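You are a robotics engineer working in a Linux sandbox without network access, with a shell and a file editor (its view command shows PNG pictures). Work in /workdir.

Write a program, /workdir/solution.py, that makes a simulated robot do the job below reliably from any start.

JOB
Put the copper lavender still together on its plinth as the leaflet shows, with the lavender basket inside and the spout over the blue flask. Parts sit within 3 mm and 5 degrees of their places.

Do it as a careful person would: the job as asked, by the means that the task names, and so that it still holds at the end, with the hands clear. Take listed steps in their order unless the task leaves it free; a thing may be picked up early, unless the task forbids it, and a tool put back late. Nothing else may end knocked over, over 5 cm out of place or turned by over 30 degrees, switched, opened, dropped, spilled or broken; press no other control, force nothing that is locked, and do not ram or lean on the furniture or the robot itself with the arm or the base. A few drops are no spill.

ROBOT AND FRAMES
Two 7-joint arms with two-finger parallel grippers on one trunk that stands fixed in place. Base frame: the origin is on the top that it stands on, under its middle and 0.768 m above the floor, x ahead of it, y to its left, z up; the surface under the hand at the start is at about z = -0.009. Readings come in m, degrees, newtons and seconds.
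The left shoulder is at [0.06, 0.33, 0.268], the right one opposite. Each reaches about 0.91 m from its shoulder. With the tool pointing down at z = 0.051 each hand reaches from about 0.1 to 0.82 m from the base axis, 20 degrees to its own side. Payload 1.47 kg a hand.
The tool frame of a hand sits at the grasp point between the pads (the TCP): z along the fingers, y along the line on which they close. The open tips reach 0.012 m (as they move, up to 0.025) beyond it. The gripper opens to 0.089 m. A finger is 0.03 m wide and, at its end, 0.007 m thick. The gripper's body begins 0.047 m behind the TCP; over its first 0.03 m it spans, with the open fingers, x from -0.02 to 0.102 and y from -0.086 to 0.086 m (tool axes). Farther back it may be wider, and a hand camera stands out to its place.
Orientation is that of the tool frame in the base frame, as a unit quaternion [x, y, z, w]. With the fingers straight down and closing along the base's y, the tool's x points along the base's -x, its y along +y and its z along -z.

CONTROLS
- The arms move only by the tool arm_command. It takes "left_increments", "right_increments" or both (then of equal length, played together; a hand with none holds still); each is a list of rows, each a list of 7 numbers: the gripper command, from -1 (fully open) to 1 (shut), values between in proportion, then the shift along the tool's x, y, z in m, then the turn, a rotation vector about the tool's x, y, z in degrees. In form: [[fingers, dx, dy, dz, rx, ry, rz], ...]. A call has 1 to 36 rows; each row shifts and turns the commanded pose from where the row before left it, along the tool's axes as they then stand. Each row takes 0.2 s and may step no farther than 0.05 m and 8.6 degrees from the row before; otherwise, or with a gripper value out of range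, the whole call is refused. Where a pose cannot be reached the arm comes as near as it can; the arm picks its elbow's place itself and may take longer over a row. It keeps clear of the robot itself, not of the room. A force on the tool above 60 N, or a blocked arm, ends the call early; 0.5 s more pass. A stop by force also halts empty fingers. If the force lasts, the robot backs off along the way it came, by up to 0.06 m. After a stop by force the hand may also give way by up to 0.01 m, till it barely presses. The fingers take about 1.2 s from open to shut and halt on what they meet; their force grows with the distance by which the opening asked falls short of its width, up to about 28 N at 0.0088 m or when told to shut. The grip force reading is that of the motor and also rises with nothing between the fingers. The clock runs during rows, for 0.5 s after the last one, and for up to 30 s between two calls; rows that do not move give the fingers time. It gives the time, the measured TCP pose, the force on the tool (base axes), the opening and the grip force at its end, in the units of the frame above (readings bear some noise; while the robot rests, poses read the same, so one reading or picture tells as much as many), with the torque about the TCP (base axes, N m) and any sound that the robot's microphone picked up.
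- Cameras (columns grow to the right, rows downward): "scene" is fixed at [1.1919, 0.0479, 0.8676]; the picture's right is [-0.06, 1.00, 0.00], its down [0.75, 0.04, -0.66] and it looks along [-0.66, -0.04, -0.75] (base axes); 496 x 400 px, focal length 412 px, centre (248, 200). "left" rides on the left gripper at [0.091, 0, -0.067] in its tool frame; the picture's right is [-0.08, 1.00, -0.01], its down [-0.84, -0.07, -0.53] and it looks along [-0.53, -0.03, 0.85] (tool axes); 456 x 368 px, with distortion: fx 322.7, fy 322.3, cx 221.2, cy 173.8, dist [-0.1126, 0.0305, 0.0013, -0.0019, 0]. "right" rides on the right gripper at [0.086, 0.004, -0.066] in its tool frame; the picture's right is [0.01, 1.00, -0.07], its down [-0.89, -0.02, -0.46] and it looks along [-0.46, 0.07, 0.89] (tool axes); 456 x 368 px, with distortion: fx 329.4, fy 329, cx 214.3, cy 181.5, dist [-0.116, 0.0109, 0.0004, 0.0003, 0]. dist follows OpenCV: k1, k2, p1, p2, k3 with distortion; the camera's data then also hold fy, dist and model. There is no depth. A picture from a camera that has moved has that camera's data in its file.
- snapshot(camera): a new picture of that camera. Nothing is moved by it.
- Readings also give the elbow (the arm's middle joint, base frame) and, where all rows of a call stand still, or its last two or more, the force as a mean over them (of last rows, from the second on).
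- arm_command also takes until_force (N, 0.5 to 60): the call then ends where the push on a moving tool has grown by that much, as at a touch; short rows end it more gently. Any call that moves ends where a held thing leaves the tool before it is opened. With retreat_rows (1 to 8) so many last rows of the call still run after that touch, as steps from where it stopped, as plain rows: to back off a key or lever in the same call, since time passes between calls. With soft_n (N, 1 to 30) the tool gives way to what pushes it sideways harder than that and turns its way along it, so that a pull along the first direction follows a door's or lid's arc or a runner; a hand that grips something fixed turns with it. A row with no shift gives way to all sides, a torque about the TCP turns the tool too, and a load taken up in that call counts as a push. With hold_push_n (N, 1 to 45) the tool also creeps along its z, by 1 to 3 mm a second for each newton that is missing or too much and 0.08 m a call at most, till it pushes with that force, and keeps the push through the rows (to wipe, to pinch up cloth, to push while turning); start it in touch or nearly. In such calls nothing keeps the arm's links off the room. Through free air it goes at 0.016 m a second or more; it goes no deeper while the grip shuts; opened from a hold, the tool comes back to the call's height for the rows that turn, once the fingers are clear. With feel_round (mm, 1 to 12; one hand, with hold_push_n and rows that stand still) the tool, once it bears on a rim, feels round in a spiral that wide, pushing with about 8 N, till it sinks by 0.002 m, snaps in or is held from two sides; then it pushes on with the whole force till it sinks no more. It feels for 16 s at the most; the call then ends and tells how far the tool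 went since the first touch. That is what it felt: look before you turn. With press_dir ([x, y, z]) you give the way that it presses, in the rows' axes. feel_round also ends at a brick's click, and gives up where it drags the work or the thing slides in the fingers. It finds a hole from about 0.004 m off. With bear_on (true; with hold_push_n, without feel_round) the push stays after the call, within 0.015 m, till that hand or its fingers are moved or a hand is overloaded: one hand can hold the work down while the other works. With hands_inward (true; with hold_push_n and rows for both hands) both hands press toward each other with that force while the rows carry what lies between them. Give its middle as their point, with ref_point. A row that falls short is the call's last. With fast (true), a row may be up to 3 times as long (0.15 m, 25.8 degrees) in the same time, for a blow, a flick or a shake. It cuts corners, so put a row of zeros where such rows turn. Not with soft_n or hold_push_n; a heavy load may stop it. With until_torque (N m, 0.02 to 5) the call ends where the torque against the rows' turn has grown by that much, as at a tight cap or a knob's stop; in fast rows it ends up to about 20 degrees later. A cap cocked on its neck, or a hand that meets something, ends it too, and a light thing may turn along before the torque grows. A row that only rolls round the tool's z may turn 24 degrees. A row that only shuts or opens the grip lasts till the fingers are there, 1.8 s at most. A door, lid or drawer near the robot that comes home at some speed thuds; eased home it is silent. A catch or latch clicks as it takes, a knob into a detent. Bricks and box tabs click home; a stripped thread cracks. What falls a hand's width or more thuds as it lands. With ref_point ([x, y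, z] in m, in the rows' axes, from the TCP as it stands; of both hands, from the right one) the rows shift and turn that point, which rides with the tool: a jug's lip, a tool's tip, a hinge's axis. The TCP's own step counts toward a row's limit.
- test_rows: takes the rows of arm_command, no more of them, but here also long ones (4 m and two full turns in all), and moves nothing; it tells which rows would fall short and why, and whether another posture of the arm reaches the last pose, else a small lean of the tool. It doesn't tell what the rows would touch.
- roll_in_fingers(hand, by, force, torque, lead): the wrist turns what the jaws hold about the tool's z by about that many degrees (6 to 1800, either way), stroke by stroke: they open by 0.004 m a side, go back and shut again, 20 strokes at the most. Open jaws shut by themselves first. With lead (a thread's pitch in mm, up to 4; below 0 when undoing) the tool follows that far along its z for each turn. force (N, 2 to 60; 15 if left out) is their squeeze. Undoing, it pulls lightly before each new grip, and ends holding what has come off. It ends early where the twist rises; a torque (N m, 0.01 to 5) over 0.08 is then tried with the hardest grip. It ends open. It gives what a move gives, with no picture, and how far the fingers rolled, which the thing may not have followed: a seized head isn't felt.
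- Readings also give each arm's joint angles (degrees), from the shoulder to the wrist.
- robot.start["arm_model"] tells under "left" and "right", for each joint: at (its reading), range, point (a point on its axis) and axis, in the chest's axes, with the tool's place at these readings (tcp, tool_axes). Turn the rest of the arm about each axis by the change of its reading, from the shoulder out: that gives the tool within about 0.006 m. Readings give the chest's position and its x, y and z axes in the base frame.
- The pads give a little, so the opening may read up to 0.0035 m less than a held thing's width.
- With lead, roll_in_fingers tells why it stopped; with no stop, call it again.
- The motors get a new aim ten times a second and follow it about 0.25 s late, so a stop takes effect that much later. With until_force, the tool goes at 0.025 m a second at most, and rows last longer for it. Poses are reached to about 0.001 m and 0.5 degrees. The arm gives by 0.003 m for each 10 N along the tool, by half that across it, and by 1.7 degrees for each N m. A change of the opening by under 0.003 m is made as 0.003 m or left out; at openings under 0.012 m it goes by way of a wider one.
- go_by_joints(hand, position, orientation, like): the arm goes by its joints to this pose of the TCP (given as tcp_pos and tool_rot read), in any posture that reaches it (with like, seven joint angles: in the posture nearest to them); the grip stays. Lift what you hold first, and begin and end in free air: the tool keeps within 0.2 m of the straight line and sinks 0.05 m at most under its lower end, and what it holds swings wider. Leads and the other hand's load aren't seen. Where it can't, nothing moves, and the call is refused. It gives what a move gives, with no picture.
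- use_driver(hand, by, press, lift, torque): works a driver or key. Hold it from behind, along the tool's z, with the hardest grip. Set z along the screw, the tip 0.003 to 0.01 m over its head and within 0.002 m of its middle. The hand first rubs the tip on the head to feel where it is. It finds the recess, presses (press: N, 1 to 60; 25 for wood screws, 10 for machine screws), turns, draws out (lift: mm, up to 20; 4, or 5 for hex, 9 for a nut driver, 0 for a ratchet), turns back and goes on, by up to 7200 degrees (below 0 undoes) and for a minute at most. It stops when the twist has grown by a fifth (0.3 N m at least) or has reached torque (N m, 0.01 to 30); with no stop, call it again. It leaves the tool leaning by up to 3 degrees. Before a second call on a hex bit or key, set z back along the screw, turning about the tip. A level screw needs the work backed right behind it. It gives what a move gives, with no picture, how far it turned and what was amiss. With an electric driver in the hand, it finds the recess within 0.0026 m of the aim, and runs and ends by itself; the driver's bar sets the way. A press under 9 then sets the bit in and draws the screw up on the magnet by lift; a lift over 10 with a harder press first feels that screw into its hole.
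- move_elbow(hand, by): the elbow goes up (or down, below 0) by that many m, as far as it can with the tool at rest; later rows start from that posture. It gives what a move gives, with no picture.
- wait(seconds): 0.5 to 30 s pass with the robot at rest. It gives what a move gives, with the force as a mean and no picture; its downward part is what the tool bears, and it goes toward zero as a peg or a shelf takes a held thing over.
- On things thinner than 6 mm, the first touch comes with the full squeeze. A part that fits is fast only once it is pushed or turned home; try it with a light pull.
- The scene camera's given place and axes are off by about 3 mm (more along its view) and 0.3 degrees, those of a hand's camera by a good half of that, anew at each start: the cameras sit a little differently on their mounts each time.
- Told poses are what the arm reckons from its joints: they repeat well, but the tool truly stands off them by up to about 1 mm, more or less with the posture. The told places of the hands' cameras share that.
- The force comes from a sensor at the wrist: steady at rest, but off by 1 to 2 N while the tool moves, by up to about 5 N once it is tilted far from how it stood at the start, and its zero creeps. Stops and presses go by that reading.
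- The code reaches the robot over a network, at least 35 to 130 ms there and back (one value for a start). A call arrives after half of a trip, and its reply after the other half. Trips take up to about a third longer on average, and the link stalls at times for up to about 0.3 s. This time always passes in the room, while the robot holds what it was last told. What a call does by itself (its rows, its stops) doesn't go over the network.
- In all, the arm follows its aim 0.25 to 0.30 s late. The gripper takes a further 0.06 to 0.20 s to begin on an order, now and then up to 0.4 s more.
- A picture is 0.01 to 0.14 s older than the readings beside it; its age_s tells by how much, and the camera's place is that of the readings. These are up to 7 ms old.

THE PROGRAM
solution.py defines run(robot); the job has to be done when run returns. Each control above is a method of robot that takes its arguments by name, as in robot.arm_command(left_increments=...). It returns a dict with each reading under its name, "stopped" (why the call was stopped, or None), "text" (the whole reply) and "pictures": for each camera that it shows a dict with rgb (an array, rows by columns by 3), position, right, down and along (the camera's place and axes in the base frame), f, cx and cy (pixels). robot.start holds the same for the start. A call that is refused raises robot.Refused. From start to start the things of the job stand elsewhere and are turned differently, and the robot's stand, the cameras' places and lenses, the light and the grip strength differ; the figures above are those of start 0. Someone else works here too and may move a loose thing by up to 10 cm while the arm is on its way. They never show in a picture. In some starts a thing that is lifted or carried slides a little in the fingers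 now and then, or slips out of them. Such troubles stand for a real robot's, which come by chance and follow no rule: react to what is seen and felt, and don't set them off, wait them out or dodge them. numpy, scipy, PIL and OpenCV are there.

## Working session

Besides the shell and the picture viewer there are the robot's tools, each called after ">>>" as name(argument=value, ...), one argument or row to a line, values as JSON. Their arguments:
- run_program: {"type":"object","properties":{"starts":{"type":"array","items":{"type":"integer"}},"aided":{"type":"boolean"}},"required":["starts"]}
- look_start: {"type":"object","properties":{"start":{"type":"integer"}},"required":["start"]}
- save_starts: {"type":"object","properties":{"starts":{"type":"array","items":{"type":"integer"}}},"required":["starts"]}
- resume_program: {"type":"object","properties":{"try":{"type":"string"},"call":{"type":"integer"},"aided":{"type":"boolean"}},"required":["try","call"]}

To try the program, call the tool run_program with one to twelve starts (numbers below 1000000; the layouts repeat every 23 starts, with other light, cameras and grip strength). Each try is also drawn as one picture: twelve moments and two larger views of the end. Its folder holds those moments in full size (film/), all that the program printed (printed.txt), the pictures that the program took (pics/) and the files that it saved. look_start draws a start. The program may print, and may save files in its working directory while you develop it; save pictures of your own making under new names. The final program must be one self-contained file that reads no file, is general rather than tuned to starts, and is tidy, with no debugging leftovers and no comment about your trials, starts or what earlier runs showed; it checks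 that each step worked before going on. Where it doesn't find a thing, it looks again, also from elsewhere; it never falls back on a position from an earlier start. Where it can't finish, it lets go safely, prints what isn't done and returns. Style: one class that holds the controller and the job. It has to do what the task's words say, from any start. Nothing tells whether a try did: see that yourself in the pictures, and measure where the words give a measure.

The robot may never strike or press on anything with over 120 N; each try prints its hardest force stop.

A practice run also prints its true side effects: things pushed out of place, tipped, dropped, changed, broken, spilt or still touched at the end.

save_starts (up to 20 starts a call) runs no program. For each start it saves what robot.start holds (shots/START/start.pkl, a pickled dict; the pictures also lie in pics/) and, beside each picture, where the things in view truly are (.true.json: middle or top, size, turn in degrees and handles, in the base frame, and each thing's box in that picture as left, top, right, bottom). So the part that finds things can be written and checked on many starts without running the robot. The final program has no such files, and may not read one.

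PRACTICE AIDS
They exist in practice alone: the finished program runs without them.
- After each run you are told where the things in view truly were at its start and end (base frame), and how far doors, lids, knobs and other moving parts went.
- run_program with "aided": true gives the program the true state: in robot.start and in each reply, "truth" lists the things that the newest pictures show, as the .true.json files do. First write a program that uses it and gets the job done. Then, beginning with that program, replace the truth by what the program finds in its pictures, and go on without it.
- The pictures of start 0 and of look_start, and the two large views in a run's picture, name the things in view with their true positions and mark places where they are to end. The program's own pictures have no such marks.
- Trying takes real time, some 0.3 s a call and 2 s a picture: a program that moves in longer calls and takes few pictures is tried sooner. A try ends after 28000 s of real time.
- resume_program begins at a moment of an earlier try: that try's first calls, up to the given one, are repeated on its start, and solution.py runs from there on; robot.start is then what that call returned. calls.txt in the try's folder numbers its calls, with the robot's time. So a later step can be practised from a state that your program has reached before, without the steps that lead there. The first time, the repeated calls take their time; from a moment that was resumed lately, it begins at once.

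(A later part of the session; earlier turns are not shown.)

```bash
cd /workdir && python3 dev/dig.py 013 | cut -c1-220 | head -120
```

```text
== 013_start2
[192s v25] lift_elbow:left still 0.08 [-0.9 -30.9 -22.8 110.6 -11.9 97.9 12.6]
[656s v92] inspect:coil err [1.4 0.2 -0.1] tilt 1.2/0 dyaw 0.6 off [1.6 -2.8 0.4] tilt 1.2 yaw 0.3 misfit 0.73 q 0.41/1
[701s v99] lift_elbow:left still 0.09 [-40.7 -59.7 4. 127.6 38.5 112.2 96.1]
[747s v107] check_still: ['burner', 'fire ring', 'boiler', 'column', 'basket', 'dome', 'flask', 'cooling pot', 'coil', 'pipe'] [71. 53. 58. 43.] q 0.71/4
[755s v107] work: placed 10
== 013_start3
[24s v3] lift_elbow:right still 0.11 [68.8 -57.1 -13.8 148.2 -35.8 93.1 101.3]
[510s v72] lift_elbow:right still 0.08 [47.9 -41.2 -21.7 157.5 -6.1 75. 35.2]
 MISHAP ['put:cooling pot', 'send:left'] the cooling pot slipped out of the fingers
[563s v80] check_still: ['burner', 'fire ring', 'boiler', 'column', 'basket', 'dome', 'flask'] [74. 44.] q 0.74/2
[574s v82] seek:cooling pot err [0.1 -0.8 1.7] tilt 0.6/0 dyaw -0.2 at [183 -230 9] tilt 0.6 q 0.63/18
[586s v83] lift_elbow:left still 0.12 [12.7 -34.4 -30.8 110.3 -17. 99.7 18.5]
[730s v103] inspect:coil err [-0. -0.2 0.3] tilt 1.1/0 dyaw 0.3 off [0.2 -3. -0.2] tilt 1.1 yaw 0.1 misfit 0.66 q 0.40/1
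[774s v110] lift_elbow:left still 0.12 [-29.6 -55.3 9.4 125.5 35.8 103.6 106.5]
[820s v118] check_still: ['burner', 'fire ring', 'boiler', 'column', 'basket', 'dome', 'flask', 'cooling pot', 'coil', 'pipe'] [65. 56. 64. 47.] q 0.65/4
[829s v118] work: placed 10
== 013_start5
[226s v31] inspect:fire ring err [-0.7 0.1 -1.5] tilt 0.6/0 off [0.1 0.3 -1.4] tilt 0.5 yaw 154.6 misfit 0.36 q 0.38/1
[280s v38] lift_elbow:right still 0.09 [72.4 -53.9 14.6 149.7 -10.2 72.2 -115.4]
[377s v50] lower:left 9.4
[570s v79] choose_grasp:cooling pot goals 1 cost 9.8 left lean 50 w 73.0 grip [41.3 0. 38.3]
[596s v83] see_held:cooling pot err [0.1 -2.6 1.6] tilt 3.2/2 dyaw 4.2 grip [34.4 0.3 45.2] [59.8 38.1 -0.7] w 73.7 q [48. 15. 16. 50. 27. 18. 6. 5. 46.]
[762s v104] inspect:coil err [1.2 -0.3 0.1] tilt 1.2/0 dyaw 0.9 off [0.2 -1.1 0.2] tilt 1.3 yaw -0.4 misfit 0.27 q 0.39/1
[815s v111] lift_elbow:left still 0.15 [-51.5 -55.7 10.9 122.3 45.4 115.6 93.7]
[864s v119] check_still: ['burner', 'fire ring', 'boiler', 'column', 'basket', 'dome', 'flask', 'cooling pot', 'coil', 'pipe'] [26. 62. 67. 49.] q 0.67/4
[872s v119] work: placed 10
== 013_start9
[48s v8] lift_elbow:right still 0.08 [-0.1 -30.9 -23.4 110.4 -12. 98. 12.8]
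[295s v41] choose_grasp:column goals 24 cost inf
[295s v41] choose_grasp:column goals 60 cost inf
 MISHAP ['work:'] no way was found to take hold of the column
[341s v43] choose_grasp:column goals 24 cost inf
[341s v43] choose_grasp:column goals 60 cost inf
[386s v45] choose_grasp:column goals 24 cost inf
[386s v45] choose_grasp:column goals 60 cost inf
[432s v47] choose_grasp:column goals 24 cost inf
[432s v47] choose_grasp:column goals 60 cost inf
[477s v49] choose_grasp:column goals 24 cost inf
[477s v49] choose_grasp:column goals 60 cost inf
[521s v51] choose_grasp:column goals 24 cost inf
... 14 more
[835s v63] work: placed 3
== 013_start11
[303s v47] inspect:column err [0.3 0. -3.3] tilt 1.7/0 off [-0.2 -0.4 -3.] tilt 1.8 yaw -83.0 misfit 0.74 q 0.44/1
[371s v55] lift_elbow:left still 0.09 [2.2 -31.4 -25. 110.6 -12.8 98.1 13.6]
[429s v65] choose_grasp:flask goals 24 cost inf
[429s v65] choose_grasp:flask goals 60 cost inf
 MISHAP ['work:'] no way was found to take hold of the flask
[451s v67] choose_grasp:flask goals 24 cost inf
[451s v67] choose_grasp:flask goals 60 cost inf
[474s v69] choose_grasp:flask goals 24 cost inf
[474s v69] choose_grasp:flask goals 60 cost inf
[497s v71] choose_grasp:flask goals 24 cost inf
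[497s v71] choose_grasp:flask goals 60 cost inf
[520s v73] choose_grasp:flask goals 24 cost inf
[520s v73] choose_grasp:flask goals 60 cost inf
... 15 more
[694s v87] work: placed 6
== 013_start13
[91s v12] lift_elbow:left still 0.08 [-0.6 -31. -23.6 111.1 -11.7 97.4 12.4]
[395s v54] lift_elbow:right still 0.08 [84.6 -54.4 10.1 129.5 -19.7 94.1 -112.2]
[403s v55] lift_elbow:right still 0.08 [0.5 -30.9 -24.2 110.4 -12.2 98.1 12.8]
[438s v59] lift_elbow:left still 0.10 [6. -32.2 -26.9 109.9 -14.3 99.2 15.6]
[592s v80] route:left NONE [142.1 -236. 100.9] [462.8 53.5 178.9]
[592s v80] route:left NONE [142.1 -236. 100.9] [142.1 -236. 490.]
[592s v80] swing_over:left [142.1 -236. 100.9]
[620s v80] swing_over:left [319.8 519.9 490.]
[639s v81] send:left None far as the arm can: row 5 (row 5: the arm is stretched; short by 0.004 m and 0.0 degrees) [34.8 67.5 21.7 21. -24.6 135.4 -5.6]
[725s v95] inspect:coil err [0.3 -0.5 1.1] tilt 1.2/0 dyaw -0.2 off [0.6 -2.5 0.4] tilt 1.2 yaw -0.1 misfit 0.51 q 0.39/1
[773s v102] lift_elbow:left still 0.13 [-20.2 -55.5 10. 122.9 32.2 102.8 116.1]
[778s v103] lift_elbow:left still 0.09 [2.4 -31. -25.2 110. -12.8 98.4 13.4]
[804s v107] inspect:pipe err [-0.4 -0.1 0.2] tilt 0.8/0 dyaw 0.0 off [-1. -2.7 -0.] tilt 0.8 yaw 1.2 misfit 0.76 q 0.50/1
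... 1 more
[828s v110] work: placed 10
== 013_start17
[102s v12] swing_over:left [319.7 520.3 420.3]
[238s v33] notice_moves: right lost ['coil'] shaken False
[246s v35] seek:coil err [0.6 -0.8 -0.4] tilt 0.8/0 dyaw -61.3 at [477 128 2] tilt 0.8 q 0.53/19
[256s v35] swing_over:right [320.1 -519.4 419.5]
[431s v59] inspect:basket err [-1.1 -1.5 -0.5] tilt 3.3/0 off [-2.7 1.3 -0.4] tilt 3.3 yaw 156.7 misfit 0.65 q 0.48/1
[702s v97] inspect:coil err [0. -0.6 0.4] tilt 0.5/0 dyaw -1.2 off [-1.5 -0.2 -0.1] tilt 0.5 yaw 0.3 misfit 0.39 q 0.40/1
[742s v103] see_held:pipe err [-2.7 -1.2 0.3] tilt 3.4/0 dyaw -1.1 grip [0. -2. 98.7] [178.9 0. -1.2] w 9.6 q [67. 68. 74.]
[746s v104] see_held:pipe err [-3.2 -0.6 -0.4] tilt 0.8/3 dyaw -1.1 grip [0. -3.3 98.6] [178.9 0. -2.] w 9.6 q [44. 41.]
[765s v106] see_held:pipe err [-3.1 0.2 0.7] tilt 0.6/3 dyaw -1.1 grip [0.5 -3. 97.5] [178.9 -0.3 -1.8] w 9.6 q [49. 47. 33. 27. 31. 48. 25. 14.]
[774s v107] see_held:pipe err [-1.8 0.2 -0.5] tilt 0.6/4 dyaw -1.4 grip [0.5 -2.1 98.6] [179.3 -0.3 -1.3] w 9.6 q [47. 44.]
[792s v109] see_held:pipe err [-1.7 -0.2 0.1] tilt 0.7/4 dyaw -1.4 grip [0.1 -1.9 97.8] [179.3 -0.3 -1.2] w 9.6 q [49. 48. 41. 37. 36. 48. 23. 15.]
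[832s v115] check_still: ['burner', 'fire ring', 'boiler', 'column', 'basket', 'dome', 'flask', 'cooling pot', 'coil', 'pipe'] [53. 59. 66. 47.] q 0.66/4
[837s v115] work: placed 10
== 013_start21
[436s v55] inspect:basket err [-1.1 -0.1 -0.5] tilt 1.6/0 off [-1. 1.7 -1.1] tilt 1.6 yaw 116.9 misfit 0.46 q 0.38/1
[470s v57] lift_elbow:left still 0.10 [8. -33.1 -28.1 110.1 -15.2 99.3 16.4]
[532s v65] swing_over:right [320.3 -520.2 419.5]
[612s v74] choose_grasp:cooling pot goals 1 cost 13.8 right lean 50 w 70.1 grip [39.9 0. 37.9]
[622s v74] lift_elbow:right still 0.09 [3.6 -31.4 -25.6 110. -13.3 98.7 14.3]
[670s v79] lift_elbow:left still 0.09 [1.5 -30.9 -24.5 110.3 -12.7 98.3 13.6]
[820s v99] inspect:coil err [0.6 0.1 0.1] tilt 1.4/0 dyaw 0.6 off [2. -2. -0.1] tilt 1.4 yaw 0.2 misfit 0.53 q 0.40/1
[916s v114] check_still: ['burner', 'fire ring', 'boiler', 'column', 'basket', 'dome', 'flask', 'cooling pot', 'coil', 'pipe'] [43. 62. 53. 35.] q 0.62/4
[924s v114] work: placed 10
```

```bash
cd /workdir && wc -l src/*.py && cat src/00_head.py src/10_shapes.py
```

```text
   92 src/00_head.py
  365 src/10_shapes.py
  109 src/20_pictures.py
  130 src/30_arm.py
  421 src/40_class.py
  132 src/41_seeing.py
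  184 src/42_finding.py
  191 src/43_track.py
  210 src/45_job.py
 1834 total
"""Builds the copper lavender still on its plinth with a two-armed robot.

Every part has a small geometric model. Its pose is found by laying the model's
outline on the edges in the camera pictures; grasps and paths are planned against
those poses, and each part is seated by touch and then checked by eye.
"""
from collections import Counter
from contextlib import suppress
from functools import cache
from types import SimpleNamespace

import cv2
import numpy as np
from scipy.interpolate import CubicSpline
from scipy.ndimage import gaussian_filter
from scipy.spatial import cKDTree
from scipy.spatial.transform import Rotation

HANDS = ("left", "right")
UP = np.array([0.0, 0.0, 1.0])
MM = 0.001


# ---------------------------------------------------------------- poses

def unit(v):
    return v / np.maximum(np.linalg.norm(v, axis=-1, keepdims=True), 1e-12)


def frame(place=(0, 0, 0), axes=None):
    """A pose as a 4 x 4 matrix."""
    pose = np.eye(4)
    pose[:3, 3] = place
    if axes is not None:
        pose[:3, :3] = axes
    return pose


def turn(axis, degrees):
    return frame(axes=Rotation.from_euler(axis, degrees, degrees=True).as_matrix())


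def turn_about(pivot, rotvec):
    axes = Rotation.from_rotvec(rotvec).as_matrix()
    return frame(pivot - axes @ pivot, axes)


def inverse(pose):
    return np.linalg.inv(pose)


def moved(pose, points):
    return np.asarray(points) @ pose[:3, :3].T + pose[:3, 3]


def tilt_of(pose):
    return np.degrees(np.arccos(np.clip(pose[2, 2], -1, 1)))


def yaw_of(pose):
    return np.degrees(np.arctan2(pose[1, 0], pose[0, 0]))


def angle_between(a, b):
    cosine = (np.sum(a[:3, :3] * b[:3, :3]) - 1) / 2
    return np.degrees(np.arccos(np.clip(cosine, -1, 1)))


def grid(*axes):
    return np.stack(np.meshgrid(*axes, indexing="ij"), -1).reshape(-1, len(axes))


def along_line(a, b, step):
    """Points spread evenly between a and b, about a step apart."""
    count = max(1, round(np.linalg.norm(b - a) / step))
    return a + (np.arange(count)[:, None] + 0.5) / count * (b - a)


def along_path(path, step):
    """Points spread evenly along a polyline, and its direction at each."""
    sides = np.diff(path, axis=0)
    lengths = np.r_[0, np.cumsum(np.linalg.norm(sides, axis=1))]
    gone = along_line(lengths[:1], lengths[-1:], step)
    side = np.searchsorted(lengths, gone[:, 0]) - 1
    return path[side] + (gone - lengths[side, None]) * unit(sides[side]), unit(sides[side])


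def doubt_of(level, rise, tilt, yaw):
    """A pose's covariance from its spread in mm (level, rise) and degrees (tilt, yaw)."""
    return np.diag(np.r_[np.array([level, level, rise]) * MM, np.radians([tilt, tilt, yaw])] ** 2)


# ---------------------------------------------------------------- shapes
# In mm at nominal size, with the origin under the middle of the foot.

def lathe(paint, profile, at=(0, 0), lines="creases"):
    """A turned piece; its closed (radius, height) profile runs anticlockwise.

    lines tells what to look for in pictures: all "creases", the "contour" or just the "flanks".
    """
    profile = np.array(profile, float)
    radius, top = profile.max(0)
    solid = np.zeros((int(top * 4) + 4, int(radius * 4) + 4), np.uint8)
    cv2.fillPoly(solid, [np.int32(profile * 4)], 1)
    at = np.array([*at, 0.0])
    return SimpleNamespace(kind="lathe", paint=paint, profile=profile, at=at, solid=solid > 0,
                           lines=lines, low=at + [-radius, -radius, profile[:, 1].min()],
                           high=at + [radius, radius, top])


def tube(paint, radius, path):
    return SimpleNamespace(kind="tube", paint=paint, radius=radius, path=np.array(path, float))


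def box(paint, low, high):
    return SimpleNamespace(kind="box", paint=paint, low=np.array(low, float),
                           high=np.array(high, float))


def sleeve(paint, inner, outer, foot, top, **options):
    return lathe(paint, [(inner, foot), (outer, foot), (outer, top), (inner, top)], **options)


def seat(x, inner, outer, foot, top):
    """A low brass rim with a chamfer inside."""
    return lathe("brass", [(inner, foot), (outer, foot), (outer, top), (inner + 1.5, top),
                           (inner, top - 1.5)], (x, 0), "contour")


def curve(*knots):
    """A smooth run of points through the knots."""
    length = np.r_[0, np.cumsum(np.linalg.norm(np.diff(knots, axis=0), axis=1))]
    between = np.interp(np.arange(0, len(knots) - 0.9, 0.5), np.arange(len(knots)), length)
    return list(CubicSpline(length, knots)(between))


def helix(radius, degrees, foot, top):
    """A run of points that rises anticlockwise through that angle and ends on the x axis."""
    angles = np.radians(np.linspace(-degrees, 0, 25))
    return list(np.c_[radius * np.cos(angles), radius * np.sin(angles), np.linspace(foot, top, 25)])


FIRE_X, STAND_X, FLASK_X = -91.2, 43.2, 120.0
DECK_Z, STAND_Z = 16.3, 84.1
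PIPE_HALF = 67.2
BOARD = box("slate", (-430.6, -210.3, -11.7), (430.6, 114.0, 0))
PLINTH = box("wood", (-157.1, -66.15, 0), (157.1, 66.15, DECK_Z))
PIPE_REST = (28.7, -153.5, 3.7)
PEGS = [(PIPE_REST[0] + side * PIPE_HALF, PIPE_REST[1]) for side in (-1, 1)]
LEAFLET_LEAN = 31.0

# The spout and the coil's lead-in show which way these otherwise round parts are turned.
POINTERS = {
    "cooling pot": tube("brass", 3, [(37, 0, 18), (70, 0, 14.2), (75, 0, 13.4), (76.9, 0, 10),
                                     (76.9, 0, 4)]),
    "coil": tube("copper", 2.7, [(28.9, 0, 55.4), (25.1, 11.6, 55.1), (11.1, 9.8, 62), (0, 0, 67.9)]),
}

SHAPES = {
    "station": [
        BOARD, PLINTH,
        seat(FIRE_X, 25.1, 27.4, DECK_Z, 22.6),
        seat(FIRE_X, 48.0, 50.8, DECK_Z, 23.4),
        seat(FLASK_X, 20.5, 22.7, DECK_Z, 22.6),
        seat(STAND_X, 37.8, 40.9, STAND_Z, 89.5),
        lathe("wood", [(0, DECK_Z), (26.6, DECK_Z), (14.3, 25), (14.3, 72), (40.9, 78.3),
                       (40.9, STAND_Z), (0, STAND_Z)], (STAND_X, 0), "contour"),
        sleeve("wood", 7.3, 12.1, 0, 66.9, at=PEGS[0]),
        sleeve("wood", 7.3, 12.1, 0, 14.6, at=PEGS[1])],
    "leaflet": [box("paper", (-210, 0, 0), (210, 2, 299))],
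    "burner": [
        lathe("brass", [(0, 0), (23.9, 0), (23.9, 18.1), (6.8, 21.1), (6.8, 29.1), (0, 29.1)]),
        sleeve("paper", 0, 3.1, 29.1, 34.2, lines="contour")],
    "fire ring": [sleeve("iron", 43.1, 46.1, 0, 51.8, lines="contour")],
    "boiler": [
        lathe("copper", [(0, 0), (41, 0), (41, 7),
                         *curve((46.8, 7), (51.8, 17), (53.3, 29), (49.2, 42), (39.8, 53), (28.2, 60.5)),
                         (28.2, 77.1), (25.5, 77.1), (25.5, 57.8), (49, 30), (36, 3), (0, 3)])],
    "column": [
        lathe("copper", [(0, 0), (22.8, 0), (22.8, 10.3), (27.4, 10.3), (27.4, 55), (28.3, 60),
                         (28.3, 64), (25.6, 64), (23.6, 59), (23.6, 12.5), (0, 12.5)])],
    "basket": [
        sleeve("lavender", 0, 22.55, 0, 31.5, lines="contour"),
        lathe("brass", [(0, 31.5), (2.5, 31.5), (2.5, 46.5), (6.3, 49.5), (6.3, 62.9), (5, 65.4),
                        (0, 65.4)], lines="contour")],
    "dome": [
        lathe("copper", [(0, 0), (22.7, 0), (22.7, 11.5),
                         *curve((29, 11.5), (34.2, 20), (36, 29), (31.2, 40), (19.1, 51), (10.9, 60)),
                         (11, 76.7), (8.5, 76.7), (5.8, 73.4), (5.8, 64), (0, 64)])],
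    "flask": [
        lathe("blue", [(0, 0), (18.9, 0), (18.9, 27.5), (11.2, 37.4), (12, 47.4), (8.2, 47.4),
                       (8.2, 20), (0, 20)])],
    "cooling pot": [
        lathe("copper", [(0, 0), (36.2, 0), (36.2, 62), (37.4, 68), (37.4, 71.6), (34.5, 71.6),
                         (34.1, 2.3), (0, 2.3)]),
        POINTERS["cooling pot"]],
    "coil": [
        sleeve("copper", 26.9, 31.5, 0, 46, lines="flanks"),
        tube("copper", 2.7, helix(28.9, 320, 47, 55.4)),
        tube("copper", 2.7, [(0, 0, 67.9), (0, 0, 98)]),
        lathe("brass", [(0, 95.8), (10.9, 100.8), (10.9, 115.5), (8.4, 115.5), (5.8, 112),
                        (5.8, 100.2), (0, 100.2)]),
        POINTERS["coil"]],
    "pipe": [
        tube("copper", 5.3, [(-PIPE_HALF, 0, 52),
                             *curve((-PIPE_HALF, 0, 70), (-66.4, 0, 82), (-61.2, 0, 90.4), (-49, 0, 96)),
                             *curve((55, 0, 75.1), (63.9, 0, 68), (67.7, 0, 55), (PIPE_HALF, 0, 30)),
                             (PIPE_HALF, 0, 0)])],
}


def profile_sides(piece):
    """Start, end and outward normal of each side of a lathe's profile."""
    start, end = piece.profile, np.roll(piece.profile, -1, 0)
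    return start, end, unit(end - start)[:, ::-1] * [1, -1]


def swept(pairs, angles):
    """(radius, height) pairs carried round the z axis."""
    radius, height = np.asarray(pairs, float).T
    return np.stack(np.broadcast_arrays(radius * np.cos(angles), radius * np.sin(angles), height), -1)


def round_angles(radius, step):
    return np.linspace(0, 2 * np.pi, max(6, round(2 * np.pi * radius / step)), endpoint=False)


def lathe_outline(piece, eye, step):
    eye = eye - piece.at
    reach, bearing = max(np.hypot(*eye[:2]), 1e-6), np.arctan2(eye[1], eye[0])
    starts, ends, normals = profile_sides(piece)
    for start, end, normal, before in zip(starts, ends, normals, np.roll(normals, 1, 0)):
        if start[0] > 0 and piece.lines != "flanks":
            angles = round_angles(start[0], step)
            across, rise = reach * np.cos(angles - bearing) - start[0], eye[2] - start[1]
            faces = [side[0] * across + side[1] * rise > 0 for side in (before, normal)]
            creased = piece.lines == "creases" and before @ normal < 0.85
            angles = angles[faces[0] | faces[1] if creased else faces[0] ^ faces[1]]
            yield (swept(start, angles) + piece.at, swept((1, 0), angles + np.pi / 2),
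                   swept(unit(before + normal), angles))
        if abs(normal[0]) > 1e-3:
            cosine = (start[0] - normal[1] * (eye[2] - start[1]) / normal[0]) / reach
            if abs(cosine) < 1:
                for angle in bearing + np.arccos(cosine) * np.array([-1, 1]):
                    yield (swept(along_line(start, end, step), angle) + piece.at,
                           swept(unit(end - start), angle), swept(normal, angle))


def tube_outline(piece, eye, step):
    points, tangents = along_path(piece.path, step)
    sideways = unit(np.cross(tangents, eye - points))
    for out in (sideways, -sideways):
        yield points + piece.radius * out, tangents, out


def box_outline(piece, eye, step):
    middle, half = (piece.low + piece.high) / 2, (piece.high - piece.low) / 2
    for axis, way in enumerate(np.eye(3)):
        for signs in grid((-1, 1), (-1, 1)):
            out = np.insert(signs, axis, 0)
            if np.any(out * (eye - middle) > half):
                edge = middle + out * half
                yield along_line(edge - way * half, edge + way * half, 2 * step), way, unit(out)


def outline(pieces, eye, step):
    """Points, tangents and outward normals of the edges that may show from the eye."""
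    tracers = {"lathe": lathe_outline, "tube": tube_outline, "box": box_outline}
    runs = [np.broadcast_arrays(*run) for piece in pieces
            for run in tracers[piece.kind](piece, eye, step)]
    return [np.vstack(column) for column in zip(*runs)]


def piece_skin(piece, step):
    if piece.kind == "lathe":
        for start, end, normal in zip(*profile_sides(piece)):
            for pair in along_line(start, end, step) if start[0] + end[0] > 0 else ():
                angles = round_angles(pair[0], step)
                yield swept(pair, angles) + piece.at, swept(normal, angles)
    elif piece.kind == "tube":
        points, tangents = along_path(piece.path, step)
        across = np.linalg.svd(tangents[:, None])[2][:, 1:]
        for way in swept((1, 0), round_angles(piece.radius, step))[:, :2]:
            yield points + piece.radius * way @ across, way @ across
    else:
        ticks = [np.linspace(a, b, int((b - a) / step / 2) + 2) for a, b in zip(piece.low, piece.high)]
        for axis, way in enumerate(np.eye(3)):
            for end, out in ((0, -way), (-1, way)):
                yield grid(*ticks[:axis], ticks[axis][[end]], *ticks[axis + 1:]), out


def skin(pieces, step):
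    """Points all over the pieces, with their normals and paints."""
    runs = [(*np.broadcast_arrays(*run), np.full(len(run[0]), piece.paint))
            for piece in pieces for run in piece_skin(piece, step)]
    return [np.concatenate(column) for column in zip(*runs)]


SKINS = {name: skin(pieces, 4.0) for name, pieces in SHAPES.items()}
HEIGHT = {name: points[:, 2].max() for name, (points, _, _) in SKINS.items()}


@cache
def probes(name):
    """Points just within a thing, their paints, and points just off it, in a shuffled order."""
    points, normals, paints = SKINS[name]
    if name == "leaflet":
        on_rim = normals[:, 1] == 0
        points, normals, paints = points[on_rim], 3 * normals[on_rim], paints[on_rim]
    outward = np.sum(normals * unit(points - [0, 0, HEIGHT[name] / 2]), 1) > -0.2
    chosen = np.random.default_rng(0).permutation(np.flatnonzero(outward | (name == "pipe")))[:90]
    return (points - 1.5 * normals)[chosen], paints[chosen], (points + 7 * normals)[chosen]


@cache
def attitudes(name, upset):
    """The ways a thing may be turned on a top: standing, or else leaning, lying or upended."""
    yaws = [turn("z", yaw) for yaw in range(0, 360, 10 if name in ("pipe", "leaflet") else 20)]
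    if not upset:
        return yaws if name == "pipe" else [np.eye(4)]
    if name == "leaflet":
        return [yaw @ turn("x", -LEAFLET_LEAN) for yaw in yaws]
    if name == "pipe":
        return [yaw @ turn("x", tip) for yaw in yaws for tip in (-90, -55, 55, 90)]
    return ([yaw @ turn("y", 20) for yaw in yaws[::3]] + [yaw @ turn("y", 50) for yaw in yaws[::2]]
            + [yaw @ turn("y", tip) for yaw in yaws for tip in (85, 115)] + [turn("y", 180)])


def beyond(piece, places):
    """How far places lie outside of a box's footprint; below zero within it."""
    return np.maximum(piece.low - places, places - piece.high)[..., :2].max(-1)


def share_within(name, places):
    """The share of places, given in a part's model, that lie well within its round hull."""
    within = np.zeros(len(places), bool)
    for piece in (piece for piece in SHAPES[name] if piece.kind == "lathe"):
        radii = np.max(piece.solid * np.arange(piece.solid.shape[1]), 1) / 4
        girths = [np.interp(places[:, 2] + dz, np.arange(len(radii)) / 4, radii, 0, 0) for dz in (-3, 3)]
        within |= np.hypot(*places[:, :2].T) < np.minimum(*girths) - 1.5
    return within.mean()


def ray_span(low, high, points, rays):
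    """How far along each ray it enters and leaves a box; it misses where enter > leave."""
    rays = np.where(np.abs(rays) < 1e-9, 1e-9, rays)
    a, b = (low - points) / rays, (high - points) / rays
    return np.minimum(a, b).max(-1).clip(0), np.maximum(a, b).min(-1)


def hidden_by(pieces, points, eye):
    """Which points the pieces hide from the eye. Thin tubes hide nothing."""
    rays = unit(eye - points)
    hidden = np.zeros(len(points), bool)
    for piece in pieces:
        if piece.kind == "tube":
            continue
        top = piece.high - (3 * UP if piece.kind == "box" else 0)
        enter, leave = ray_span(piece.low, top, points, rays)
        hit = np.flatnonzero((enter < leave) & ~hidden)
        if piece.kind == "lathe" and len(hit):
            far = np.linspace(enter[hit], leave[hit], int((leave - enter)[hit].max() / 1.5) + 2)
            x, y, z = (points[hit, k] - piece.at[k] + far * rays[hit, k] for k in range(3))
            column = np.minimum(np.hypot(x, y) * 4, piece.solid.shape[1] - 1)
            hit = hit[piece.solid[(z * 4).astype(int), column.astype(int)].any(0)]
        hidden[hit] = True
    return hidden


def finger_tip(opening):
    """How far the finger tips reach beyond the TCP; they swing on 55 mm links."""
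    return np.sqrt(0.055 ** 2 - (opening / 2 - 0.009) ** 2) - 0.030


def hand_boxes(opening):
    """Low and high corners, in the tool frame, of boxes that enclose a hand."""
    tip, pad = finger_tip(opening), opening / 2
    boxes = [((-0.024, -0.058, -0.077), (0.024, 0.058, -0.047)),
             ((-0.042, -0.058, -0.170), (0.042, 0.058, -0.077)),
             ((0.0, -0.030, -0.120), (0.120, 0.030, -0.050))]
    for thickness, back, front in ((0.007, tip - 0.009, tip), (0.012, tip - 0.04, tip - 0.009),
                                   (0.028, tip - 0.055, tip - 0.04), (0.05, -0.08, tip - 0.055)):
        outer = min(pad + thickness, 0.086)
        boxes += [((-0.0155, pad, back), (0.0155, outer, front)),
                  ((-0.0155, -outer, back), (0.0155, -pad, front))]
    return np.array(boxes)


@cache
def hand_skin(opening_mm):
    """Points on a hand in its tool frame, closest together on the fingers."""
    steps = (6, 8, 8, 2, 2, 3, 3, 5, 5, 6, 6)
    return MM * np.vstack([skin([box("hand", *corners / MM)], step)[0]
                           for corners, step in zip(hand_boxes(opening_mm * MM), steps)])


# ---------------------------------------------------------------- the job's data

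def grip(width, height, depth, floor, lean, cost=0.0, spare=24, at=(0, 0), yaws=None):
    """A family of grasps, in the part's nominal mm.

    The pads close on that width at that height, depth back from their tips, which stay above
    floor. The hand may lean by so many degrees about its closing line and comes in with spare
    more than the width. A round part is taken from any side, at is then turned along.
    """
    return SimpleNamespace(width=width, height=height, depth=depth, floor=floor, lean=lean,
                           cost=cost, spare=spare, at=at, yaws=yaws)


def part(x, z, on, sink, *grips):
    """Where a part belongs, what it rests on, how far it goes down into that and how to take it."""
    return SimpleNamespace(place=(x, 0, z), on=on, sink=sink, grips=grips)


SEAT_Z = DECK_Z + 1.2
BOILER_Z = SEAT_Z + 43.2
COLUMN_Z = BOILER_Z + 65.4
POT_Z = STAND_Z + 0.8
COIL_Z = POT_Z + 3.8

# In the leaflet's order.
PARTS = {
    "burner": part(FIRE_X, SEAT_Z, "station", 6, grip(47.4, 13.5, 4.5, 9, 130)),
    "fire ring": part(FIRE_X, SEAT_Z, "station", 35, grip(5.9, 40, 14, 22, 45, at=(0, 43.3))),
    "boiler": part(FIRE_X, BOILER_Z, "fire ring", 9, grip(55.8, 69, 7, 62, 55)),
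    "column": part(FIRE_X, COLUMN_Z, "boiler", 12, grip(55.8, 46, 14, 20, 130)),
    "basket": part(FIRE_X, COLUMN_Z + 15, "column", 50,
                   grip(13.3, 60, 5.5, 54.5, 30), grip(45, 18, 8, 4, 130, cost=3)),
    "dome": part(FIRE_X, COLUMN_Z + 53, "column", 26,
                 grip(21.5, 69, 7, 61.5, 30), grip(72, 29, 9, 14, 130, cost=3)),
    "flask": part(FLASK_X, SEAT_Z, "station", 6, grip(37.5, 20, 8, 9, 130)),
    "cooling pot": part(STAND_X, POT_Z, "station", 6,
                        grip(72.5, 54, 14, 28, 130, yaws=range(60, 301, 15))),
    "coil": part(STAND_X, COIL_Z, "cooling pot", 69,
                 grip(21.6, 108, 9, 80, 45), grip(62, 30, 10, 4, 130, cost=3)),
    "pipe": part(FIRE_X + PIPE_HALF, COIL_Z + 100.6, "coil", 18,
                 grip(10.6, 86, 10, 60, 30, yaws=(0, 180)),
                 grip(10.6, 50, 2, 25, 90, cost=6, at=(PIPE_HALF, 0), yaws=(90, 270))),
}
KEYED = ("cooling pot", "coil", "pipe")

# Once the second part is seen in its place, it answers for the first, which it hides or rests on.
COVERED_BY = {"burner": "boiler", "fire ring": "boiler", "boiler": "column", "column": "dome",
              "basket": "dome", "coil": "pipe"}
ALLOWED_SHIFT, ALLOWED_ANGLE = 3 * MM, 5.0

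# The plainest things come first, so that they are not mistaken for the others.
SEARCH_ORDER = ("leaflet", "flask", "basket", "burner", "fire ring", "boiler", "cooling pot", "dome",
                "coil", "column", "pipe")

# How a part may have shifted in the fingers: mm downward, and degrees about their closing line.
SLIDES = [(0, 0), (6, 0), (13, 0), (0, -12), (0, 12), (-8, 0), (0, -28), (0, 28)]

# Where a part that will not go down into its seat is tried next, in mm from the aim.
NUDGES = [(0, 0), (0, 0), (2, 0), (-2, 0), (0, 2), (0, -2), (3, 3), (-3, -3), (3, -3), (-3, 3)]
```

```bash
cd /workdir && cat src/20_pictures.py src/30_arm.py
```

```text
# ---------------------------------------------------------------- pictures

CLEAR_EDGE = 0.02
FAINT_MATCH, POOR_MATCH, FAIR_MATCH = 0.24, 0.3, 0.42

# Mean and spread of each paint's log colours, taken against those of the slate board.
PAINTS = {
    "slate": ((0, 0, -0.15), (0.08, 0.05, 0.35)),
    "paper": ((0.11, 0.02, 0.35), (0.08, 0.05, 0.3)),
    "iron": ((0.09, 0.02, -1.5), (0.1, 0.07, 0.4)),
    "wood": ((0.5, 0.06, -0.7), (0.2, 0.12, 0.5)),
    "copper": ((0.98, 0.08, -0.55), (0.33, 0.15, 0.6)),
    "inner copper": ((1.6, 0.7, -0.7), (0.4, 0.35, 0.5)),
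    "brass": ((1.0, -0.45, -0.4), (0.42, 0.2, 0.65)),
    "blue": ((-0.64, 0.28, -0.66), (0.25, 0.1, 0.45)),
    "lavender": ((-0.19, 0.46, -0.45), (0.11, 0.14, 0.4)),
}


def project(view, points):
    """Array coordinates (column, row) of points of the base frame in a view."""
    local = moved(inverse(view.pose), points)
    depth = np.maximum(local[..., 2], 1e-3)
    x, y = local[..., 0] / depth, local[..., 1] / depth
    k1, k2, p1, p2, k3 = view.dist
    r = np.minimum(x * x + y * y, 2.0)
    gain = 1 + r * (k1 + r * (k2 + r * k3))
    bent = np.stack([x * gain + 2 * p1 * x * y + p2 * (r + 2 * x * x),
                     y * gain + 2 * p2 * x * y + p1 * (r + 2 * y * y)], -1)
    return np.where(r[..., None] < 2.0, bent * view.focal + view.centre, -1e3)


def in_frame(view, pixels, margin=3):
    return np.all((pixels > margin) & (pixels < view.size - 1 - margin), -1)


def sample(image, pixels, how=cv2.INTER_LINEAR):
    """The image's values at any array of pixels; zero outside of it."""
    flat = pixels.reshape(-1, 2).astype(np.float32)
    sheet = np.resize(flat, (len(flat) // 1024 + 1, 1024, 2))
    values = cv2.remap(image, sheet, None, how).reshape(-1, *image.shape[2:])
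    return values[:len(flat)].reshape(*pixels.shape[:-1], *image.shape[2:])


def log_colours(rgb):
    """Warmth, purpleness and brightness on a log scale, where a colour cast only adds."""
    smooth = cv2.GaussianBlur(np.asarray(rgb, np.float32), (0, 0), 0.7)
    red, green, blue = np.log(smooth + 10).transpose(2, 0, 1)
    return np.dstack([red - blue, red + blue - 2 * green, (red + green + blue) / 3])


def paint_shares(colours):
    """For each paint, a picture of how likely each pixel is to show it.

    A colour that fills much of the picture is taken for the table's or the room's.
    """
    odds = {paint: (1 + np.sum(((colours - mean) / spread) ** 2, 2) / 12) ** -7.5 / np.prod(spread)
            for paint, (mean, spread) in PAINTS.items()}
    odds["copper"] += odds.pop("inner copper")
    cell = np.array([0.05, 0.035, 0.12])
    bins = tuple(np.int32((colours - colours.min((0, 1))) / cell).transpose(2, 0, 1))
    counts = np.zeros(np.max(bins, (1, 2)) + 1)
    np.add.at(counts, bins, 1)
    common = gaussian_filter(counts, 1)[bins] * (2 * np.pi) ** 1.5 / (counts.sum() * cell.prod())
    total = sum(odds.values()) + common + 0.05
    odds["copper"] += 0.4 * odds["wood"]
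    return {paint: np.float32(odd / total) for paint, odd in odds.items()}


def edge_field(rgb):
    """The squared colour gradient, with its angle doubled so that its sign drops out."""
    smooth = cv2.GaussianBlur(np.asarray(rgb, np.float32), (0, 0), 0.7)
    grey = smooth.mean(2)
    level = cv2.GaussianBlur(grey, (0, 0), 6)[..., None] + 25
    toned = smooth - 0.65 * grey[..., None]
    dx, dy = (cv2.Scharr(toned, -1, *order) / 32 / level for order in ((1, 0), (0, 1)))
    return np.dstack([(dx * dx - dy * dy).sum(2), (2 * dx * dy).sum(2)]) / CLEAR_EDGE ** 2


def doubled(normals):
    x, y = normals[..., 0], normals[..., 1]
    return np.stack([x * x - y * y, 2 * x * y], -1)


def nearest_edges(view, pixels, normals, spread):
    """For outline pixels: the offset along the normal to the likely edge, and the trust in it."""
    step = max(0.5, spread / 5)
    half = int((2.5 * spread + 1) / step)
    offsets = np.arange(-half, half + 1) * step
    line = pixels[:, None] + offsets[:, None] * normals[:, None]
    side = normals[:, None, ::-1] * [1, -1]
    field = sum(sample(view.edges, line + k * side, cv2.INTER_CUBIC) for k in (-1, 0, 1)) / 3
    strength = np.sqrt(np.maximum((field * doubled(normals)[:, None]).sum(2), 0))
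    before, here, after = strength[:, :-2], strength[:, 1:-1], strength[:, 2:]
    peak = (here > before) & (here >= after)
    bend = np.where(peak, 2 * here - before - after, 1)
    where = offsets[1:-1] + step * peak * (after - before) / (2 * bend)
    weight = peak * here ** 2 / (1 + here ** 2) * np.exp(-0.25 * (where / spread) ** 2)
    offset = (weight ** 2 * where).sum(1) / ((weight ** 2).sum(1) + 1e-9)
    return offset, weight.max(1)


def on_edges(view, pixels, normals, spread):
    """From 0 to 1, how well each outline pixel lies on an edge that runs its way."""
    field = sample(view.edges, pixels)
    aligned = np.sum(field * doubled(normals), 1) / (np.linalg.norm(field, axis=1) + 0.3)
    return nearest_edges(view, pixels, normals, spread)[1] * np.maximum(aligned, 0) ** 4


# ---------------------------------------------------------------- arms

FULL_OPENING = 0.089
RELEASE = 0.010
HOVER = 0.015
APPROACH = 0.07
ARMS_APART = 0.022
ABOVE_ALL = 0.37
FINGERS_DOWN = frame(axes=np.diag([-1.0, 1.0, -1.0]))
JOINT_LOW = np.array([-150, -85, -120, 34, -150, -75, -163])
JOINT_HIGH = np.array([150, 100, 120, 166, 150, 150, 163])
MAST = [(0, 0, 0.05, 0.07)] + [(-0.16 * up, 0, 0.1 + up, 0.025) for up in np.arange(0, 0.8, 0.03)]


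def hand_attitude(heading, lean):
    """Fingers down and the camera facing the heading; lean tips the fingers that way."""
    return turn("z", heading) @ turn("y", -lean) @ FINGERS_DOWN


def parking(hand):
    side = 1 if hand == "left" else -1
    return frame((0.32, 0.52 * side, 0.42)) @ hand_attitude(180 + 35 * side, 0)


def other_hand(hand):
    return HANDS[hand == "left"]


def arm_from(model, chest, hand):
    points = moved(chest, model["point"])
    return SimpleNamespace(
        at=np.array(model["at"]), points=points, shoulder=points[0],
        axes=unit(np.array(model["axis"])) @ chest[:3, :3].T,
        tool=chest @ frame(model["tcp"], Rotation.from_matrix(model["tool_axes"]).as_matrix().T),
        mirror=np.array([-1, 1, -1, 1, -1, 1, -1]) if hand == "left" else np.ones(7))


def forward(arm, joints):
    """Tool poses, joint points and joint axes for rows of joint angles."""
    angles = np.radians(np.atleast_2d(joints) - arm.at)
    turned, shift = np.tile(np.eye(3), (len(angles), 1, 1)), np.zeros((len(angles), 3))
    points, axes = [], []
    for point, axis, angle in zip(arm.points, arm.axes, angles.T[..., None, None]):
        points.append(turned @ point + shift)
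        axes.append(turned @ axis)
        cross = np.cross(np.eye(3), axis)
        turned = turned @ (np.eye(3) + np.sin(angle) * cross + (1 - np.cos(angle)) * (cross @ cross))
        shift = points[-1] - turned @ point
    motion = np.tile(np.eye(4), (len(angles), 1, 1))
    motion[:, :3, :3], motion[:, :3, 3] = turned, shift
    return motion @ arm.tool, np.stack(points, 1), np.stack(axes, 1)


def solve(arm, tools, seed=None):
    """Joint angles with the elbow up for tool poses, and which poses are reached."""
    tools = np.asarray(tools)
    joints = np.tile([0.0, 10, 0, 110, 0, 60, 0], (len(tools), 1))
    if seed is None:
        wrist = tools[:, :3, 3] - 0.247 * tools[:, :3, 2] - arm.shoulder
        joints[:, 0] = np.degrees(np.arctan2(wrist[:, 1], wrist[:, 0]))
        heading = np.degrees(np.arctan2(-tools[:, 0, 1], tools[:, 1, 1]))
        joints[:, 6] = (joints[:, 0] - heading) % 360 - 180
        joints *= arm.mirror
    else:
        joints[:] = seed
    busy = np.arange(len(tools))
    for _ in range(18):
        reached, points, axes = forward(arm, joints[busy])
        twist = tools[busy, :3, :3] @ reached[:, :3, :3].transpose(0, 2, 1)
        miss = np.hstack([tools[busy, :3, 3] - reached[:, :3, 3],
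                          0.3 * Rotation.from_matrix(twist).as_rotvec()])
        rates = np.concatenate([np.cross(axes, reached[:, None, :3, 3] - points), 0.3 * axes], 2)
        square = rates.transpose(0, 2, 1) @ rates + 2e-4 * np.eye(6)
        step = np.degrees(rates @ np.linalg.solve(square, miss[..., None]))[..., 0]
        step *= 20 / np.abs(step).max(1, keepdims=True).clip(20)
        unsolved = np.linalg.norm(miss, axis=1) > 1e-4
        busy = busy[unsolved]
        joints[busy] = np.clip(joints[busy] + step[unsolved], JOINT_LOW, JOINT_HIGH)
        if not len(busy):
            break
    return joints, ~np.isin(np.arange(len(tools)), busy)


def unflipped(joints):
    """The same posture, told with the upper arm not twisted half round."""
    if abs(joints[2]) < 100:
        return joints
    return np.r_[joints[0] % 360 - 180, -joints[1], joints[2] % 360 - 180, joints[3:]]


def strain(joints):
    """A cost for postures that are twisted, folded up or stretched out."""
    _, lift, swivel, elbow, roll, _, spin = np.moveaxis(joints, -1, 0)
    return ((spin / 150) ** 4 + (roll / 90) ** 2 + (swivel / 70) ** 2
            + (np.maximum(55 - elbow, 0) / 15) ** 2 + (np.maximum(elbow - 152, 0) / 10) ** 2
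            + (np.maximum(-50 - lift, 0) / 25) ** 2)


def arm_balls(arm, joints):
    """Balls (x, y, z, radius) round the links: 6 shoulder and upper arm, 8 forearm, then the wrist."""
    tools, points, axes = forward(arm, joints)
    shoulder, elbow, wrist = points[:, 0], points[:, 3], points[:, 4]
    forearm = axes[:, 4] * np.sum((elbow - wrist) * axes[:, 4], 1, keepdims=True)
    balls = [(shoulder + 0.07 * axes[:, 1] + share * (elbow - shoulder), 0.065) for share in (0, 0.25)]
    balls += [(shoulder + share * (elbow - shoulder), 0.075) for share in (0.25, 0.5, 0.75, 1)]
    balls += [(wrist + share * forearm, 0.058) for share in np.linspace(1, 0.125, 8)]
    balls += [(wrist, 0.075)]
    balls += [(tools[:, :3, 3] - back * tools[:, :3, 2], 0.06) for back in (0.26, 0.22, 0.18)]
    return np.stack([np.c_[centre, np.full(len(centre), radius)] for centre, radius in balls], 1)


def ball_gap(points, balls):
    """The distance from each point to the nearest of the balls."""
    squared = (np.sum(points ** 2, -1)[..., None] - 2 * points @ balls[:, :3].T
               + np.sum(balls[:, :3] ** 2, 1))
    return (np.sqrt(np.abs(squared)) - balls[:, 3]).min(-1)


def backed(tool, distance):
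    return tool @ frame((0, 0, -distance))


def lifted(pose, height):
    return frame(UP * height) @ pose


class Mishap(Exception):
    """A step did not work out; the text tells what was seen or felt."""
```

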